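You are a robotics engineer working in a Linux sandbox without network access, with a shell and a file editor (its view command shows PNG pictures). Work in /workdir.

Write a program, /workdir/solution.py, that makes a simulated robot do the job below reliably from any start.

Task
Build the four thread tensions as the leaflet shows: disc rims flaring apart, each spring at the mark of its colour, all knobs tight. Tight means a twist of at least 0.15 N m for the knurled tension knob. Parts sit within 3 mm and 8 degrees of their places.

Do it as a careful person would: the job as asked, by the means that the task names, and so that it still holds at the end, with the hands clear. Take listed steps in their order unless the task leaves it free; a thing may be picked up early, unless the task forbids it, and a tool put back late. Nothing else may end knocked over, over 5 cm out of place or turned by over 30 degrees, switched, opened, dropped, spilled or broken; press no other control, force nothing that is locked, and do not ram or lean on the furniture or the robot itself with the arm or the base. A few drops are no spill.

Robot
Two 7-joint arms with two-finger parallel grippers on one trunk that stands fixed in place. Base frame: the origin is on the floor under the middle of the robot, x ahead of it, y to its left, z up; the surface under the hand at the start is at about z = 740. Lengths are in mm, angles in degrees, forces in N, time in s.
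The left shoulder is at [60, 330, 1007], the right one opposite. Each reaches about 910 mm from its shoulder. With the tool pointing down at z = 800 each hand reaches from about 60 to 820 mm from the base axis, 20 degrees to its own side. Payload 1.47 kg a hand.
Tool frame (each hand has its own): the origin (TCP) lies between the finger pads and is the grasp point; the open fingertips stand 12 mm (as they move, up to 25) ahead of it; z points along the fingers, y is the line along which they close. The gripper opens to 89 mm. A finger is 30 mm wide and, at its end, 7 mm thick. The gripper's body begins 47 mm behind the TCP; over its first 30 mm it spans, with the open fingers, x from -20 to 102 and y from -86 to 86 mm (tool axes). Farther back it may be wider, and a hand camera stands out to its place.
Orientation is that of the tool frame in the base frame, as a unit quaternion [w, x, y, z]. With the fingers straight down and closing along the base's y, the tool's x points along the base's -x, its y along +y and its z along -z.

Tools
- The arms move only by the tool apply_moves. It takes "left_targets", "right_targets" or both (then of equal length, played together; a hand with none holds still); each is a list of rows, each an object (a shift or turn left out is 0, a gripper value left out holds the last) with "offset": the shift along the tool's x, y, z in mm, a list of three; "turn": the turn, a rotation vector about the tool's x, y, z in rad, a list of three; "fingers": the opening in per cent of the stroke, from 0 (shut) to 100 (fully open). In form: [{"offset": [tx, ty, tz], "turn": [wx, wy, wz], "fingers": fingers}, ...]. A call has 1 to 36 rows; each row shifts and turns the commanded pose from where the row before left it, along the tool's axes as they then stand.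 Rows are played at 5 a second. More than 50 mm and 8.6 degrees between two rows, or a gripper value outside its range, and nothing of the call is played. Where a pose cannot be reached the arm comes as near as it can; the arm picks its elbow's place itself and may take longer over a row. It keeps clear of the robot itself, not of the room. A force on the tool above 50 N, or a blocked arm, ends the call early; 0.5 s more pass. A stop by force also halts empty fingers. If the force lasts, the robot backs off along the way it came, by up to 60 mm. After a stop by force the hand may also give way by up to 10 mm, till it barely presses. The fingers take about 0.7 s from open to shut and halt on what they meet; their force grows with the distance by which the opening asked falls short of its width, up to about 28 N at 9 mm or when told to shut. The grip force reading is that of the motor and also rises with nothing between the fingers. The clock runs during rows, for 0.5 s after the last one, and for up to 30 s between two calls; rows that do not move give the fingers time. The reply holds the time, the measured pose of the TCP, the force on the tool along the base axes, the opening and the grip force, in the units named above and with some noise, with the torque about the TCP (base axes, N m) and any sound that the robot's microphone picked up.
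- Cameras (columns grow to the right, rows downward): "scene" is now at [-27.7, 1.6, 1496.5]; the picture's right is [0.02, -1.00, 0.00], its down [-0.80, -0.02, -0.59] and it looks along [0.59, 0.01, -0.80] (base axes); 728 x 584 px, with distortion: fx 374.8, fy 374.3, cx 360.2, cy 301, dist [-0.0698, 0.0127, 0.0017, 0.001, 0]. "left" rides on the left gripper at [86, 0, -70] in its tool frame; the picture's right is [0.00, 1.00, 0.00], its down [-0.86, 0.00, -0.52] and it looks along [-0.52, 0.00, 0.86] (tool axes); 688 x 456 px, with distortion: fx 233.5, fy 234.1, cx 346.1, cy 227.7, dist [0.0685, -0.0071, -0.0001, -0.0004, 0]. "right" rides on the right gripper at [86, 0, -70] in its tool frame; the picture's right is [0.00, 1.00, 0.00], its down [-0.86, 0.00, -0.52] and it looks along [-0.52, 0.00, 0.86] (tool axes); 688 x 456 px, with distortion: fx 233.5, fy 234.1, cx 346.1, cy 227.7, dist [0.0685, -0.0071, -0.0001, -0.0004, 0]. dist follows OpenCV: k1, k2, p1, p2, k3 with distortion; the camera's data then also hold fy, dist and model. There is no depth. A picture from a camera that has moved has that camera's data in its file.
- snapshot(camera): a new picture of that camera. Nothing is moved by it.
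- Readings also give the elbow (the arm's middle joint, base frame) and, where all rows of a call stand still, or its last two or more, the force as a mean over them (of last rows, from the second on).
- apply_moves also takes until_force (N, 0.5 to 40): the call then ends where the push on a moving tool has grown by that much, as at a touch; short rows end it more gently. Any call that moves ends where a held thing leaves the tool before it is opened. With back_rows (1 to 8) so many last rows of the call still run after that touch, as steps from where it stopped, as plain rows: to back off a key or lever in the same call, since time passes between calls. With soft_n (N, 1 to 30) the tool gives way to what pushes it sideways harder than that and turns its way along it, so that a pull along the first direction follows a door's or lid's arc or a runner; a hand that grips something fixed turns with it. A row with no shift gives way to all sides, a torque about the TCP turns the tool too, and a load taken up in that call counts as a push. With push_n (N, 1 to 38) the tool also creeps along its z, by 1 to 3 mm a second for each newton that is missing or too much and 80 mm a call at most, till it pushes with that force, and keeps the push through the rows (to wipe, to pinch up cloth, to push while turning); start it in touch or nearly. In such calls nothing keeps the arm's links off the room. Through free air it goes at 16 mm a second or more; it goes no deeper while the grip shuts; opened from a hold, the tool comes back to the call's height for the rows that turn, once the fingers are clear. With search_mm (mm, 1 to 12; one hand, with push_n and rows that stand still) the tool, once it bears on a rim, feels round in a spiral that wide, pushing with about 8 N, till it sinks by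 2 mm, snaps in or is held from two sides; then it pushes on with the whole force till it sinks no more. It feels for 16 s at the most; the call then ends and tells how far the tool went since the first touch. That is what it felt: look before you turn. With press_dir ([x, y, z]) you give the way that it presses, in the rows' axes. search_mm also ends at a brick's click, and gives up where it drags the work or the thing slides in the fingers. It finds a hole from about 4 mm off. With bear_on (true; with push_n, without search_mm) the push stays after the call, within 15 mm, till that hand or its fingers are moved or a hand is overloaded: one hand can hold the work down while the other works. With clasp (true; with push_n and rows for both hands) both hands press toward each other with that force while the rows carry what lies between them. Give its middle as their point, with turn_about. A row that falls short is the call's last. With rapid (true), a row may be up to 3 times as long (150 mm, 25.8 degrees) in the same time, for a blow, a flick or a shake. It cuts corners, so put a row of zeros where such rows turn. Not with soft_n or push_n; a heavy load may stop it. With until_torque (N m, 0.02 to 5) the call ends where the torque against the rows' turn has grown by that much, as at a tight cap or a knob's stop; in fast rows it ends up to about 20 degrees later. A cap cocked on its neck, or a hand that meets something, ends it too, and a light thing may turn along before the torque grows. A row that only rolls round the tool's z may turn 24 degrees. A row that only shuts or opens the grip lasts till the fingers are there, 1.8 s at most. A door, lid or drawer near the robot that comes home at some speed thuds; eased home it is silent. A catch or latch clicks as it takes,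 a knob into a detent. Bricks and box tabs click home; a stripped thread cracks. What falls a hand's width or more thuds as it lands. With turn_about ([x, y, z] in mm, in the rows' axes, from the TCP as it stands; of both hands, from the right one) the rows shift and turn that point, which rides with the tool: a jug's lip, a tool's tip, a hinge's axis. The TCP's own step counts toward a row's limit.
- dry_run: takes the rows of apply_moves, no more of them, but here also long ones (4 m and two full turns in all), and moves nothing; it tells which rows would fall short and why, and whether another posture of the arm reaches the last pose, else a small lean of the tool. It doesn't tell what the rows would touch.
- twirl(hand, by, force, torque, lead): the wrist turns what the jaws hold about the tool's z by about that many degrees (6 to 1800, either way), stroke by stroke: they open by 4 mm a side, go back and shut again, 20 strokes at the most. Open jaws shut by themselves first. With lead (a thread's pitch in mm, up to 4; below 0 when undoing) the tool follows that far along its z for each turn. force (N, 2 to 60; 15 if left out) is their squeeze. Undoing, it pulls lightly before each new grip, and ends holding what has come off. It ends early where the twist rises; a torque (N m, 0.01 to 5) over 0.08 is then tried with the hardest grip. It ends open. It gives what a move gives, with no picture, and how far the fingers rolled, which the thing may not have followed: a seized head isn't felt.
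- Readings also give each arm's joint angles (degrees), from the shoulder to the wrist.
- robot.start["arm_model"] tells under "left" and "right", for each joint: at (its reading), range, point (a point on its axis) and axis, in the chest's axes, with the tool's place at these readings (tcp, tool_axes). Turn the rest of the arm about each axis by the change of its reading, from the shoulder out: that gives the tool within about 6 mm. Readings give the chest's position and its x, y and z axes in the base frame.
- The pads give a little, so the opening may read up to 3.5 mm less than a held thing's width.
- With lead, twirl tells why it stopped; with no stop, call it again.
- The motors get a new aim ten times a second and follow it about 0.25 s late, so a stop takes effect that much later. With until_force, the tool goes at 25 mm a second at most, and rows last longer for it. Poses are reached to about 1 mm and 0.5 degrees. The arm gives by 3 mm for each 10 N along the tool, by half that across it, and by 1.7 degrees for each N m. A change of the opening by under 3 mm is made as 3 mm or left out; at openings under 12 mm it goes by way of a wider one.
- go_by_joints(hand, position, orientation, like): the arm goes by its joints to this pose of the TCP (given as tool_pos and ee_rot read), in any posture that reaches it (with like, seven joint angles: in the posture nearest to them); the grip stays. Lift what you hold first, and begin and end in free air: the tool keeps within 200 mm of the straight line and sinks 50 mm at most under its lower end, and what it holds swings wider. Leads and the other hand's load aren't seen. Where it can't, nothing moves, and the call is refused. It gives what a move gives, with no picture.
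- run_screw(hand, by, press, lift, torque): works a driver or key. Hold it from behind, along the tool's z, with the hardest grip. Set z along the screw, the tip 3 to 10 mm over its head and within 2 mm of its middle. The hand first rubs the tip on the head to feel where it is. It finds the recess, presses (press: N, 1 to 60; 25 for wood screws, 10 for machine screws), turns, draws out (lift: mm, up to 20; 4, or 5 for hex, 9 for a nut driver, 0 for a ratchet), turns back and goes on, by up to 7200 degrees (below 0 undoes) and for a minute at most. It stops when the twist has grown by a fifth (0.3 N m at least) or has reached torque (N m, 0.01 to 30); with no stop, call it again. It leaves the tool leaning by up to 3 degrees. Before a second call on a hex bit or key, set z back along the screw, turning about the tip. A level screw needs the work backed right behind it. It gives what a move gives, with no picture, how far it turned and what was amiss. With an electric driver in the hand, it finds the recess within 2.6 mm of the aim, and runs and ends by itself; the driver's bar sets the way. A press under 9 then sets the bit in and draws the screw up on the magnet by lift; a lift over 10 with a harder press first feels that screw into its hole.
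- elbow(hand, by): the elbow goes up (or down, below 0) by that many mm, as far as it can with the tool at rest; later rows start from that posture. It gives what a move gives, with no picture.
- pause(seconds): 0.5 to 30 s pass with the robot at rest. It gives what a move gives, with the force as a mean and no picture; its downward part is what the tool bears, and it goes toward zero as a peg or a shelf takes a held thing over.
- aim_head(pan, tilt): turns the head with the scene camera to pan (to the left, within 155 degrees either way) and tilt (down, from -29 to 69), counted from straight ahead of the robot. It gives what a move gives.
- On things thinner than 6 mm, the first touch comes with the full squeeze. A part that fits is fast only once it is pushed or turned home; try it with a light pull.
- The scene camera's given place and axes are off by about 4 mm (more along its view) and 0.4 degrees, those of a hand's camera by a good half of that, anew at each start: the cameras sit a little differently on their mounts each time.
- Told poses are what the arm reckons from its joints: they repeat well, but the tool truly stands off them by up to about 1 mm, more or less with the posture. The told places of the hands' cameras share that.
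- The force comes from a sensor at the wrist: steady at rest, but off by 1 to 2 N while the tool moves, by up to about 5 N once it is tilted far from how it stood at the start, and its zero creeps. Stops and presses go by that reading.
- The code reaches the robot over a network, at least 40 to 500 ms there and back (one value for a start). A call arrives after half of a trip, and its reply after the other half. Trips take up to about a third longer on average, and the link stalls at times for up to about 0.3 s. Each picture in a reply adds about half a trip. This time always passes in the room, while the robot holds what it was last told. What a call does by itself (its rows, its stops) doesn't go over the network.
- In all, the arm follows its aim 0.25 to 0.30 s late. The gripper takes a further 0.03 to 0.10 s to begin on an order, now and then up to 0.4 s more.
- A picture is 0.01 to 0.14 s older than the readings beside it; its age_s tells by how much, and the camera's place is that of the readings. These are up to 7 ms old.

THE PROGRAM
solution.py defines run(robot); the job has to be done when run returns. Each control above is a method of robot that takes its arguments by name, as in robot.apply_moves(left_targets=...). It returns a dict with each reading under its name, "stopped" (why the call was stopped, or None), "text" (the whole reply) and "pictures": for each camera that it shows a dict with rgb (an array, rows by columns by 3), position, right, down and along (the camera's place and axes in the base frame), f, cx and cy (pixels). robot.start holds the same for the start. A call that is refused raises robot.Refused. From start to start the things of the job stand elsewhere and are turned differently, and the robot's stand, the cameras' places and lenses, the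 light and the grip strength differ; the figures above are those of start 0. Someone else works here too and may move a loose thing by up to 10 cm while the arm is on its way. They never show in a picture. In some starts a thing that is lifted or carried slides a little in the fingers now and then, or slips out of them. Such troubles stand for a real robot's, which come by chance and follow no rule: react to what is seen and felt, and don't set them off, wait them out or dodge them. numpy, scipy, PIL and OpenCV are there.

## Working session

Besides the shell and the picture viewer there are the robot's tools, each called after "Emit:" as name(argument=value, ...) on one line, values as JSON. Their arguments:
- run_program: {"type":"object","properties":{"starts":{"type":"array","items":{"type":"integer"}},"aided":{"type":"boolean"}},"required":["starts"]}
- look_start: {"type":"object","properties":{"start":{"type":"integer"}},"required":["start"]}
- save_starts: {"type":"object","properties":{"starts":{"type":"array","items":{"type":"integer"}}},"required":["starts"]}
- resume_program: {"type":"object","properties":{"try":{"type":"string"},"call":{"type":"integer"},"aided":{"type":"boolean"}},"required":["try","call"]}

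Start 0 reads:
t: 0.0
left_tool_pos: [474.4, 383.2, 1080.4]
left_ee_rot: [0.0, 0.001, 1.0, 0.001]
left_ft_force: [0.0, 0.0, 0.0]
left_wrist_torque: [0.0, 0.0, 0.0]
left_finger_gap: 88.8
left_gripper_force: 0.1
left_joint angles: [-82.4, -28.9, 58.7, 109.7, 24.3, 86.6, 151.1]
left_elbow: [89.2, 207.0, 1277.2]
right_tool_pos: [458.0, -70.0, 1010.7]
right_ee_rot: [0.001, 0.0, 1.0, 0.0]
right_ft_force: [0.0, 0.0, 0.0]
right_wrist_torque: [0.0, 0.0, 0.0]
right_finger_gap: 88.8
right_gripper_force: 0.1
right_joint angles: [29.3, -0.3, 3.9, 110.1, -0.1, 70.2, -146.8]
right_elbow: [102.9, -302.0, 1300.0]
chest position: [0.0, 0.1, 1007.2]
chest axes: [[1.0, 0.0004, 0.0], [-0.0004, 1.0, 0.0], [0.0, 0.0, 1.0]]
head pan, tilt: [1.2, 53.5]
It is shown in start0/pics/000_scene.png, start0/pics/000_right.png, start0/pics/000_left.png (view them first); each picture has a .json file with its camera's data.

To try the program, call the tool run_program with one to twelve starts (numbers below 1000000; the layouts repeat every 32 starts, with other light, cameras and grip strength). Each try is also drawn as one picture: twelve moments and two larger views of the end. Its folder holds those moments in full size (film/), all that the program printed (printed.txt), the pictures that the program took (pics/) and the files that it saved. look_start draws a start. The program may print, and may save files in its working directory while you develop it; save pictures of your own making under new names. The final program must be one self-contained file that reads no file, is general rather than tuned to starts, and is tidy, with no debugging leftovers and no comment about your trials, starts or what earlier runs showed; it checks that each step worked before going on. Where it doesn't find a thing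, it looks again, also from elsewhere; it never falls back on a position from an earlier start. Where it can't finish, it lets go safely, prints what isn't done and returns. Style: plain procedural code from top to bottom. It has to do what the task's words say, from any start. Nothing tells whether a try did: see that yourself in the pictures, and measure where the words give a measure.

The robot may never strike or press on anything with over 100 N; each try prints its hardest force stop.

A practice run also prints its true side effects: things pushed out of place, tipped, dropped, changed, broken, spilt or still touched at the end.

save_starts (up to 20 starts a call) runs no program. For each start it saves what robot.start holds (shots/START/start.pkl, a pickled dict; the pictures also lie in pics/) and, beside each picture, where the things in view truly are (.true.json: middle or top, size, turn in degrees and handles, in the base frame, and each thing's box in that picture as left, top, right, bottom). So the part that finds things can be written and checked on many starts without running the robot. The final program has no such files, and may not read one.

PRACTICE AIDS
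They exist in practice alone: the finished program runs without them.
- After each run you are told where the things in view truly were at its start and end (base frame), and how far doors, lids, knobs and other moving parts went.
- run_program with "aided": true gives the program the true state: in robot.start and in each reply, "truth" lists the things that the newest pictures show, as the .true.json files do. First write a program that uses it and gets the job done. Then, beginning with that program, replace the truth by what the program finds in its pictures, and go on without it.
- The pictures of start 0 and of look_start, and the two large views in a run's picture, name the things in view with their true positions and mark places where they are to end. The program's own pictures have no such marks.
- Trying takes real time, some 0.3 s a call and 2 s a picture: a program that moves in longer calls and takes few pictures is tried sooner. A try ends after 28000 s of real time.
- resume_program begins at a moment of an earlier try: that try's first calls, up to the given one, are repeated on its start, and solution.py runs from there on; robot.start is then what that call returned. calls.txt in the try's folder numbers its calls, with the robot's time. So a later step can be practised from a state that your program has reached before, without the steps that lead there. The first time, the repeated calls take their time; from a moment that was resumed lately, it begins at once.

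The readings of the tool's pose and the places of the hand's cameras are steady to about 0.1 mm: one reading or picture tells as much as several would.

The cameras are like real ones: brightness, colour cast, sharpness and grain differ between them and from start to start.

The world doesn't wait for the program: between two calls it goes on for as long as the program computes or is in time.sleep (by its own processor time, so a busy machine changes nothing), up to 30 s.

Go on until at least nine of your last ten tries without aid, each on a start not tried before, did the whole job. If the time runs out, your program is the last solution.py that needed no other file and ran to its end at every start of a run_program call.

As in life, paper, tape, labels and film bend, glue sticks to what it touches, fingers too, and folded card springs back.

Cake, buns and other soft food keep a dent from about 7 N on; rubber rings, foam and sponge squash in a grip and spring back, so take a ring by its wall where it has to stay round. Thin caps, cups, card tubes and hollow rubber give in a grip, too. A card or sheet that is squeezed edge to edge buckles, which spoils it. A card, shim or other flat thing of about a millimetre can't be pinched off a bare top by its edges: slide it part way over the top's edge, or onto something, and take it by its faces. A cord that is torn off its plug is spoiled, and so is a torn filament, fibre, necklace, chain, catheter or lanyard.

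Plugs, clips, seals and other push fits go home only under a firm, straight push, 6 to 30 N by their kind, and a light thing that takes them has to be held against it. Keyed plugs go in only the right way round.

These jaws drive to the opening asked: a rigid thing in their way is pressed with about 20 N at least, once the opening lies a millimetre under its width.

```bash
cd /workdir; ls -laR . | head -50; cat start0/pics/*.json
```

```text
.:
total 16
drwxr-xr-x  4 agent agent 4096 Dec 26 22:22 .
drwxr-xr-x 22 root  root  4096 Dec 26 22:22 ..
drwxr-xr-x  2 agent agent 4096 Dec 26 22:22 pics
drwxr-xr-x  3 agent agent 4096 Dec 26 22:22 start0

./pics:
total 8
drwxr-xr-x 2 agent agent 4096 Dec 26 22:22 .
drwxr-xr-x 4 agent agent 4096 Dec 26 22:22 ..

./start0:
total 12
drwxr-xr-x 3 agent agent 4096 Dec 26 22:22 .
drwxr-xr-x 4 agent agent 4096 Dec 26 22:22 ..
drwxr-xr-x 2 agent agent 4096 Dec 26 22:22 pics

./start0/pics:
total 1488
drwxr-xr-x 2 agent agent   4096 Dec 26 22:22 .
drwxr-xr-x 3 agent agent   4096 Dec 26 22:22 ..
-rw-r--r-- 1 agent agent    272 Jan  1  1970 000_left.json
-rw-r--r-- 1 agent agent 416307 Jan  1  1970 000_left.png
-rw-r--r-- 1 agent agent    273 Jan  1  1970 000_right.json
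-rw-r--r-- 1 agent agent 440523 Jan  1  1970 000_right.png
-rw-r--r-- 1 agent agent    271 Jan  1  1970 000_scene.json
-rw-r--r-- 1 agent agent 641071 Jan  1  1970 000_scene.png
{"position": [388.8, 383.0, 1149.9], "right": [0.0014, 1.0, -0.0], "down": [0.8556, -0.0011, 0.5176], "along": [0.5177, -0.0007, -0.8556], "f": 233.5, "cx": 346.1, "cy": 227.7, "fy": 234.1, "dist": [0.0685, -0.0071, -0.0001, -0.0004, 0], "model": "radial", "age_s": 0.043}{"position": [372.8, -69.8, 1082.0], "right": [-0.0011, 1.0, -0.0034], "down": [0.8554, 0.0027, 0.518], "along": [0.5181, -0.0024, -0.8554], "f": 233.5, "cx": 346.1, "cy": 227.7, "fy": 234.1, "dist": [0.0685, -0.0071, -0.0001, -0.0004, 0], "model": "radial", "age_s": 0.03}{"position": [-27.7, 1.6, 1496.5], "right": [0.0209, -0.9998, 0.0], "down": [-0.8039, -0.0168, -0.5945], "along": [0.5944, 0.0124, -0.8041], "f": 374.8, "cx": 360.2, "cy": 301.0, "fy": 374.3, "dist": [-0.0698, 0.0127, 0.0017, 0.001, 0], "model": "radial", "age_s": 0.031}
```

View /workdir/start0/pics/000_scene.png

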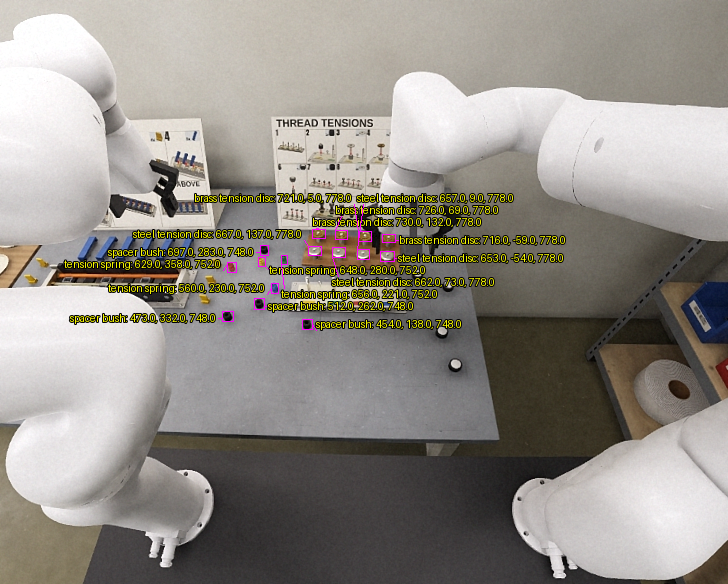

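View /workdir/start0/pics/000_right.png

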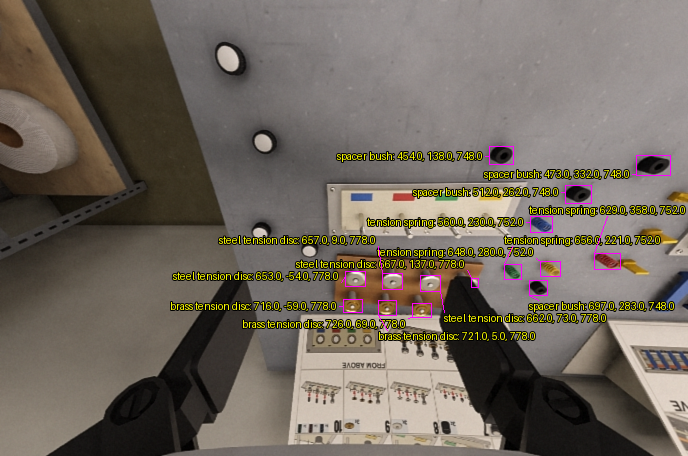

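View /workdir/start0/pics/000_left.png

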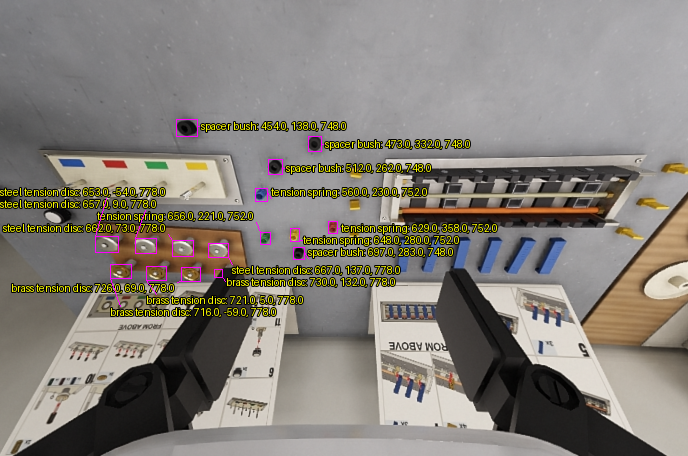

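Emit:
save_starts(starts=[0,1,2,3,4,5,6,7,8,9,10,11,12,13,14,15])

```text
shots/0: start.pkl, pics/000_scene.true.json, pics/000_right.true.json, pics/000_left.true.json
shots/1: start.pkl, pics/000_scene.true.json, pics/000_right.true.json, pics/000_left.true.json
shots/2: start.pkl, pics/000_scene.true.json, pics/000_right.true.json, pics/000_left.true.json
shots/3: start.pkl, pics/000_scene.true.json, pics/000_right.true.json, pics/000_left.true.json
shots/4: start.pkl, pics/000_scene.true.json, pics/000_right.true.json, pics/000_left.true.json
shots/5: start.pkl, pics/000_scene.true.json, pics/000_right.true.json, pics/000_left.true.json
shots/6: start.pkl, pics/000_scene.true.json, pics/000_right.true.json, pics/000_left.true.json
shots/7: start.pkl, pics/000_scene.true.json, pics/000_right.true.json, pics/000_left.true.json
shots/8: start.pkl, pics/000_scene.true.json, pics/000_right.true.json, pics/000_left.true.json
shots/9: start.pkl, pics/000_scene.true.json, pics/000_right.true.json, pics/000_left.true.json
shots/10: start.pkl, pics/000_scene.true.json, pics/000_right.true.json, pics/000_left.true.json
shots/11: start.pkl, pics/000_scene.true.json, pics/000_right.true.json, pics/000_left.true.json
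shots/12: start.pkl, pics/000_scene.true.json, pics/000_right.true.json, pics/000_left.true.json
shots/13: start.pkl, pics/000_scene.true.json, pics/000_right.true.json, pics/000_left.true.json
shots/14: start.pkl, pics/000_scene.true.json, pics/000_right.true.json, pics/000_left.true.json
shots/15: start.pkl, pics/000_scene.true.json, pics/000_right.true.json, pics/000_left.true.json
```

```bash
cd /workdir; nproc; free -g; python3 -c "import cv2, scipy, numpy, sys; print(cv2.__version__, scipy.__version__, numpy.__version__, sys.version)"; pip list 2>/dev/null | head -50
```

```text
2
               total        used        free      shared  buff/cache   available
Mem:               3           0           3           0           0           3
Swap:              0           0           0
4.12.0 1.16.1 2.3.5 3.13.15 (main, Aug  5 2026, 12:25:43) [GCC 15.3.0]
```

```bash
cd /workdir; cat shots/0/pics/000_scene.true.json; echo; cat shots/0/pics/000_right.true.json; echo; python3 -c "
import pickle
d=pickle.load(open('shots/0/start.pkl','rb'))
for k,v in d.items():
    if k=='pictures':
        for c,p in v.items(): print(c,{a:(b if a!='rgb' else b.shape) for a,b in p.items()})
    else: print(k,repr(v))
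"
```

```text
{"time_s": 0.0, "things": [{"name": "spacer bush", "centre": [697.0, 283.0, 748.0], "size": [20.0, 20.0, 16.0], "yaw": 50.0, "tilt": 0, "foot_top_z": [740.0, 756.0], "box": [260, 245, 268, 255]}, {"name": "steel tension disc", "centre": [667.0, 137.0, 778.0], "size": [34.0, 34.0, 4.0], "yaw": -94.0, "tilt": 0, "foot_top_z": [776.0, 780.0], "box": [308, 246, 321, 255]}, {"name": "brass tension disc", "centre": [730.0, 132.0, 778.0], "size": [34.0, 34.0, 4.0], "yaw": -94.0, "tilt": 0, "foot_top_z": [776.0, 780.0], "box": [312, 229, 325, 238]}, {"name": "tension spring", "centre": [648.0, 280.0, 752.0], "size": [15.0, 15.0, 24.0], "yaw": -108.0, "tilt": 0, "foot_top_z": [740.0, 764.0], "box": [258, 257, 265, 266]}, {"name": "spacer bush", "centre": [512.0, 262.0, 748.0], "size": [20.0, 20.0, 16.0], "yaw": -172.0, "tilt": 0, "foot_top_z": [740.0, 756.0], "box": [254, 298, 264, 309]}, {"name": "steel tension disc", "centre": [662.0, 73.0, 778.0], "size": [34.0, 34.0, 4.0], "yaw": -94.0, "tilt": 0, "foot_top_z": [776.0, 780.0], "box": [332, 247, 345, 257]}, {"name": "brass tension disc", "centre": [726.0, 69.0, 778.0], "size": [34.0, 34.0, 4.0], "yaw": -94.0, "tilt": 0, "foot_top_z": [776.0, 780.0], "box": [335, 230, 347, 239]}, {"name": "tension spring", "centre": [656.0, 221.0, 752.0], "size": [15.0, 15.0, 24.0], "yaw": 151.0, "tilt": 0, "foot_top_z": [740.0, 764.0], "box": [281, 255, 287, 264]}, {"name": "spacer bush", "centre": [473.0, 332.0, 748.0], "size": [20.0, 20.0, 16.0], "yaw": -17.0, "tilt": 0, "foot_top_z": [740.0, 756.0], "box": [222, 311, 233, 321]}, {"name": "steel tension disc", "centre": [657.0, 9.0, 778.0], "size": [34.0, 34.0, 4.0], "yaw": -94.0, "tilt": 0, "foot_top_z": [776.0, 780.0], "box": [357, 249, 369, 259]}, {"name": "brass tension disc",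 "centre": [721.0, 5.0, 778.0], "size": [34.0, 34.0, 4.0], "yaw": -94.0, "tilt": 0, "foot_top_z": [776.0, 780.0], "box": [358, 231, 371, 241]}, {"name": "tension spring", "centre": [629.0, 358.0, 752.0], "size": [15.0, 15.0, 24.0], "yaw": 121.0, "tilt": 0, "foot_top_z": [740.0, 764.0], "box": [227, 262, 236, 272]}, {"name": "spacer bush", "centre": [454.0, 138.0, 748.0], "size": [20.0, 20.0, 16.0], "yaw": -104.0, "tilt": 0, "foot_top_z": [740.0, 756.0], "box": [302, 319, 312, 329]}, {"name": "steel tension disc", "centre": [653.0, -54.0, 778.0], "size": [34.0, 34.0, 4.0], "yaw": -94.0, "tilt": 0, "foot_top_z": [776.0, 780.0], "box": [380, 251, 394, 261]}, {"name": "brass tension disc", "centre": [716.0, -59.0, 778.0], "size": [34.0, 34.0, 4.0], "yaw": -94.0, "tilt": 0, "foot_top_z": [776.0, 780.0], "box": [382, 234, 395, 242]}, {"name": "tension spring", "centre": [560.0, 230.0, 752.0], "size": [15.0, 15.0, 24.0], "yaw": 90.0, "tilt": 0, "foot_top_z": [740.0, 764.0], "box": [271, 283, 278, 293]}]}
{"time_s": 0.0, "things": [{"name": "spacer bush", "centre": [697.0, 283.0, 748.0], "size": [20.0, 20.0, 16.0], "yaw": 50.0, "tilt": 0, "foot_top_z": [740.0, 756.0], "box": [529, 280, 547, 295]}, {"name": "steel tension disc", "centre": [667.0, 137.0, 778.0], "size": [34.0, 34.0, 4.0], "yaw": -94.0, "tilt": 0, "foot_top_z": [776.0, 780.0], "box": [471, 278, 478, 287]}, {"name": "brass tension disc", "centre": [730.0, 132.0, 778.0], "size": [34.0, 34.0, 4.0], "yaw": -94.0, "tilt": 0, "foot_top_z": [776.0, 780.0]}, {"name": "tension spring", "centre": [648.0, 280.0, 752.0], "size": [15.0, 15.0, 24.0], "yaw": -108.0, "tilt": 0, "foot_top_z": [740.0, 764.0], "box": [540, 261, 560, 276]}, {"name": "spacer bush", "centre": [512.0, 262.0, 748.0], "size": [20.0, 20.0, 16.0], "yaw": -172.0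, "tilt": 0, "foot_top_z": [740.0, 756.0], "box": [565, 185, 591, 203]}, {"name": "steel tension disc", "centre": [662.0, 73.0, 778.0], "size": [34.0, 34.0, 4.0], "yaw": -94.0, "tilt": 0, "foot_top_z": [776.0, 780.0], "box": [420, 275, 440, 291]}, {"name": "brass tension disc", "centre": [726.0, 69.0, 778.0], "size": [34.0, 34.0, 4.0], "yaw": -94.0, "tilt": 0, "foot_top_z": [776.0, 780.0], "box": [412, 303, 431, 317]}, {"name": "tension spring", "centre": [656.0, 221.0, 752.0], "size": [15.0, 15.0, 24.0], "yaw": 151.0, "tilt": 0, "foot_top_z": [740.0, 764.0], "box": [504, 264, 521, 279]}, {"name": "spacer bush", "centre": [473.0, 332.0, 748.0], "size": [20.0, 20.0, 16.0], "yaw": -17.0, "tilt": 0, "foot_top_z": [740.0, 756.0], "box": [636, 155, 670, 175]}, {"name": "steel tension disc", "centre": [657.0, 9.0, 778.0], "size": [34.0, 34.0, 4.0], "yaw": -94.0, "tilt": 0, "foot_top_z": [776.0, 780.0], "box": [382, 273, 402, 289]}, {"name": "brass tension disc", "centre": [721.0, 5.0, 778.0], "size": [34.0, 34.0, 4.0], "yaw": -94.0, "tilt": 0, "foot_top_z": [776.0, 780.0], "box": [378, 300, 396, 315]}, {"name": "tension spring", "centre": [629.0, 358.0, 752.0], "size": [15.0, 15.0, 24.0], "yaw": 121.0, "tilt": 0, "foot_top_z": [740.0, 764.0], "box": [594, 253, 620, 269]}, {"name": "spacer bush", "centre": [454.0, 138.0, 748.0], "size": [20.0, 20.0, 16.0], "yaw": -104.0, "tilt": 0, "foot_top_z": [740.0, 756.0], "box": [489, 146, 513, 164]}, {"name": "steel tension disc", "centre": [653.0, -54.0, 778.0], "size": [34.0, 34.0, 4.0], "yaw": -94.0, "tilt": 0, "foot_top_z": [776.0, 780.0], "box": [345, 271, 365, 286]}, {"name": "brass tension disc", "centre": [716.0, -59.0, 778.0], "size": [34.0, 34.0, 4.0], "yaw": -94.0, "tilt": 0, "foot_top_z": [776.0, 780.0], "box": [343, 299, 362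, 312]}, {"name": "tension spring", "centre": [560.0, 230.0, 752.0], "size": [15.0, 15.0, 24.0], "yaw": 90.0, "tilt": 0, "foot_top_z": [740.0, 764.0], "box": [530, 216, 552, 232]}]}
stopped None
text 't: 0.0\nleft_tool_pos: [474.4, 383.2, 1080.4]\nleft_ee_rot: [0.0, 0.001, 1.0, 0.001]\nleft_ft_force: [0.0, 0.0, 0.0]\nleft_wrist_torque: [0.0, 0.0, 0.0]\nleft_finger_gap: 88.8\nleft_gripper_force: 0.1\nleft_joint angles: [-82.4, -28.9, 58.7, 109.7, 24.3, 86.6, 151.1]\nleft_elbow: [89.2, 207.0, 1277.2]\nright_tool_pos: [458.0, -70.0, 1010.7]\nright_ee_rot: [0.001, 0.0, 1.0, 0.0]\nright_ft_force: [0.0, 0.0, 0.0]\nright_wrist_torque: [0.0, 0.0, 0.0]\nright_finger_gap: 88.8\nright_gripper_force: 0.1\nright_joint angles: [29.3, -0.3, 3.9, 110.1, -0.1, 70.2, -146.8]\nright_elbow: [102.9, -302.0, 1300.0]\nchest position: [0.0, 0.1, 1007.2]\nchest axes: [[1.0, 0.0004, 0.0], [-0.0004, 1.0, 0.0], [0.0, 0.0, 1.0]]\nhead pan, tilt: [1.2, 53.5]'
t 0.0
left_tool_pos [474.4, 383.2, 1080.4]
left_ee_rot [0.0, 0.001, 1.0, 0.001]
left_ft_force [0.0, 0.0, 0.0]
left_wrist_torque [0.0, 0.0, 0.0]
left_finger_gap 88.8
left_gripper_force 0.1
left_joint angles [-82.4, -28.9, 58.7, 109.7, 24.3, 86.6, 151.1]
left_elbow [89.2, 207.0, 1277.2]
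right_tool_pos [458.0, -70.0, 1010.7]
right_ee_rot [0.001, 0.0, 1.0, 0.0]
right_ft_force [0.0, 0.0, 0.0]
right_wrist_torque [0.0, 0.0, 0.0]
right_finger_gap 88.8
right_gripper_force 0.1
right_joint angles [29.3, -0.3, 3.9, 110.1, -0.1, 70.2, -146.8]
right_elbow [102.9, -302.0, 1300.0]
chest position [0.0, 0.1, 1007.2]
chest axes [[1.0, 0.0004, 0.0], [-0.0004, 1.0, 0.0], [0.0, 0.0, 1.0]]
head pan, tilt [1.2, 53.5]
scene {'position': array([ -27.7,    1.6, 1496.5]), 'right': array([ 0.0209, -0.9998,  0.    ]), 'down': array([-0.8039, -0.0168, -0.5945]), 'along': array([ 0.5944,  0.0124, -0.8041]), 'f': 374.8, 'cx': 360.2, 'cy': 301.0, 'fy': 374.3, 'dist': array([-0.0698,  0.0127,  0.0017,  0.001 ,  0.    ]), 'model': 'radial', 'age_s': 0.031, 'rgb': (584, 728, 3)}
right {'position': array([ 372.8,  -69.8, 1082. ]), 'right': array([-0.0011,  1.    , -0.0034]), 'down': array([0.8554, 0.0027, 0.518 ]), 'along': array([ 0.5181, -0.0024, -0.8554]), 'f': 233.5, 'cx': 346.1, 'cy': 227.7, 'fy': 234.1, 'dist': array([ 0.0685, -0.0071, -0.0001, -0.0004,  0.    ]), 'model': 'radial', 'age_s': 0.03, 'rgb': (456, 688, 3)}
left {'position': array([ 388.8,  383. , 1149.9]), 'right': array([ 0.0014,  1.    , -0.    ]), 'down': array([ 0.8556, -0.0011,  0.5176]), 'along': array([ 5.177e-01, -7.000e-04, -8.556e-01]), 'f': 233.5, 'cx': 346.1, 'cy': 227.7, 'fy': 234.1, 'dist': array([ 0.0685, -0.0071, -0.0001, -0.0004,  0.    ]), 'model': 'radial', 'age_s': 0.043, 'rgb': (456, 688, 3)}
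arm_model {'left': {'at': [-82.44, -28.9, 58.68, 109.7, 24.32, 86.55, 151.12], 'range': [[-175.0, 175.0], [-116.0, 118.0], [-175.0, 175.0], [-3.0, 181.0], [-175.0, 175.0], [-95.0, 178.0], [-175.0, 175.0]], 'point': [[60.0, 330.0, 0.0], [60.0, 330.0, 0.0], [41.4, 189.6, 256.5], [89.0, 207.4, 269.7], [407.7, 345.8, 320.0], [407.7, 345.8, 320.0], [474.4, 382.6, 223.2]], 'axis': [[0.0, 0.0, -1.0], [-0.9913, 0.1316, 0.0], [0.0636, 0.4791, -0.8755], [-0.4169, 0.8098, 0.4129], [-0.8751, -0.4804, 0.0587], [-0.4811, 0.8767, 0.0019], [-0.0004, -0.0024, 1.0]], 'slides': [False, False, False, False, False, False, False], 'tcp': [474.5, 383.0, 73.4], 'tool_axes': [[-1.0, 0.0021, -0.0004], [0.0021, 1.0, 0.0024], [0.0004, 0.0024, -1.0]]}, 'right': {'at': [29.25, -0.35, 3.9, 110.12, -0.05, 70.19, -146.85], 'range': [[-175.0, 175.0], [-116.0, 118.0], [-175.0, 175.0], [-3.0, 181.0], [-175.0, 175.0], [-95.0, 178.0], [-175.0, 175.0]], 'point': [[60.0, -330.0, 0.0], [60.0, -330.0, 0.0], [58.5, -330.9, 293.0], [102.4, -302.2, 293.3], [394.2, -111.5, 250.3], [394.2, -111.5, 250.3], [457.9, -70.0, 153.4]], 'axis': [[0.0, 0.0, 1.0], [-0.4887, 0.8725, 0.0], [-0.0053, -0.003, 1.0], [-0.5469, 0.8372, -0.0004], [0.7879, 0.5146, -0.3384], [-0.5472, 0.837, -0.0013], [0.0011, -0.0008, -1.0]], 'slides': [False, False, False, False, False, False, False], 'tcp': [458.1, -70.2, 3.6], 'tool_axes': [[-1.0, -0.0004, -0.0011], [-0.0004, 1.0, -0.0008], [0.0011, -0.0008, -1.0]]}}
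```

```bash
cd /workdir; mkdir -p v; python3 -c "
from PIL import Image
import pickle
ims=[Image.fromarray(pickle.load(open(f'shots/{i}/start.pkl','rb'))['pictures']['scene']['rgb']) for i in range(16)]
for k in range(4):
    W=Image.new('RGB',(728*2,584*2))
    for j in range(4): W.paste(ims[k*4+j],((j%2)*728,(j//2)*584))
    W.save(f'v/sc{k}.png')
"
```

```text
(no output)
```

View /workdir/v/sc0.png

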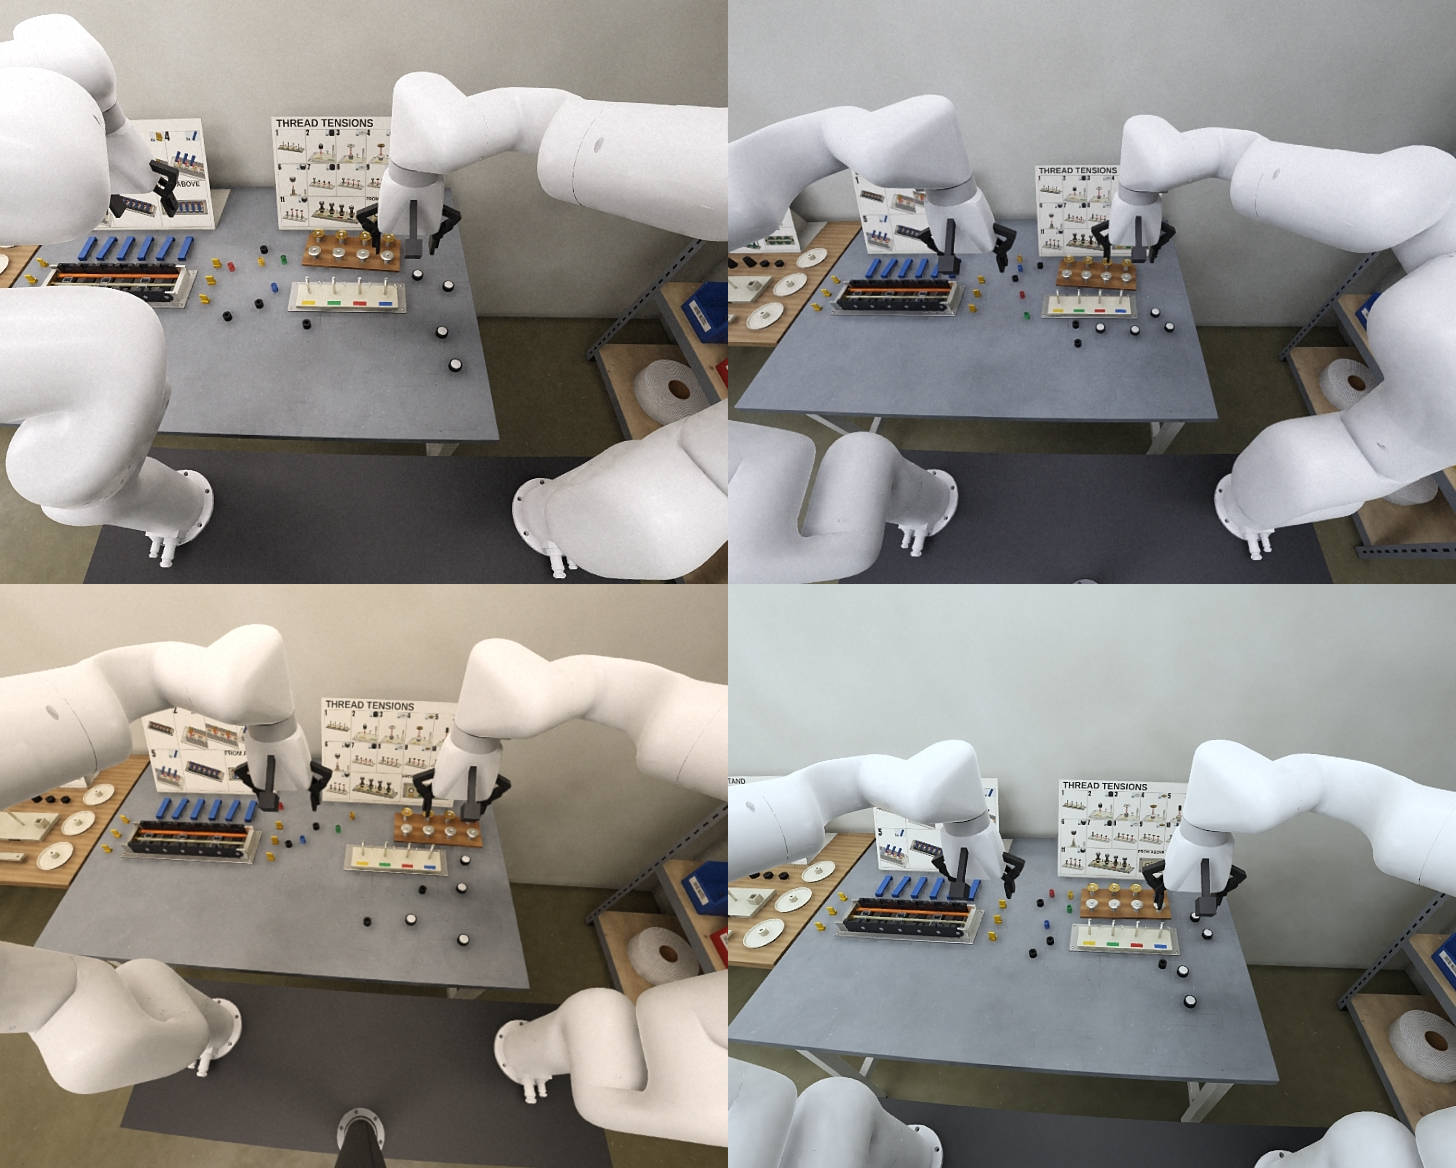

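View /workdir/v/sc1.png

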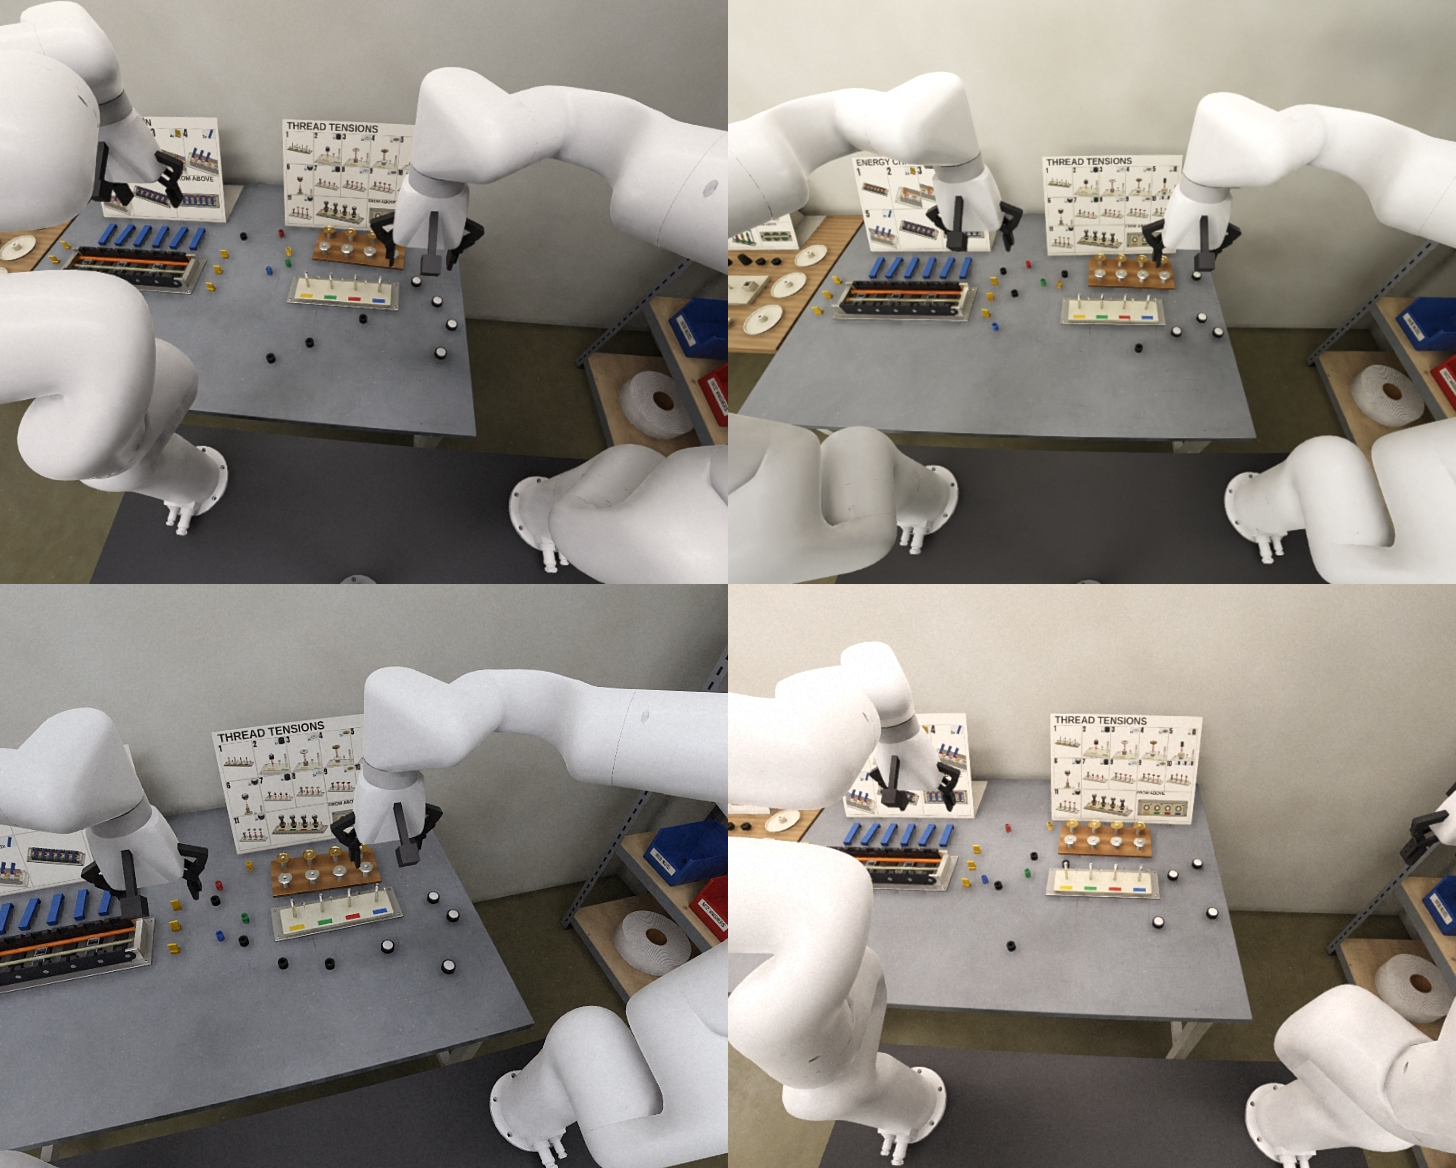

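Emit:
save_starts(starts=[16,17,18,19,20,21,22,23,24,25,26,27,28,29,30,31])

```text
shots/16: start.pkl, pics/000_scene.true.json, pics/000_right.true.json, pics/000_left.true.json
shots/17: start.pkl, pics/000_scene.true.json, pics/000_right.true.json, pics/000_left.true.json
shots/18: start.pkl, pics/000_scene.true.json, pics/000_right.true.json, pics/000_left.true.json
shots/19: start.pkl, pics/000_scene.true.json, pics/000_right.true.json, pics/000_left.true.json
shots/20: start.pkl, pics/000_scene.true.json, pics/000_right.true.json, pics/000_left.true.json
shots/21: start.pkl, pics/000_scene.true.json, pics/000_right.true.json, pics/000_left.true.json
shots/22: start.pkl, pics/000_scene.true.json, pics/000_right.true.json, pics/000_left.true.json
shots/23: start.pkl, pics/000_scene.true.json, pics/000_right.true.json, pics/000_left.true.json
shots/24: start.pkl, pics/000_scene.true.json, pics/000_right.true.json, pics/000_left.true.json
shots/25: start.pkl, pics/000_scene.true.json, pics/000_right.true.json, pics/000_left.true.json
shots/26: start.pkl, pics/000_scene.true.json, pics/000_right.true.json, pics/000_left.true.json
shots/27: start.pkl, pics/000_scene.true.json, pics/000_right.true.json, pics/000_left.true.json
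shots/28: start.pkl, pics/000_scene.true.json, pics/000_right.true.json, pics/000_left.true.json
shots/29: start.pkl, pics/000_scene.true.json, pics/000_right.true.json, pics/000_left.true.json
shots/30: start.pkl, pics/000_scene.true.json, pics/000_right.true.json, pics/000_left.true.json
shots/31: start.pkl, pics/000_scene.true.json, pics/000_right.true.json, pics/000_left.true.json
```

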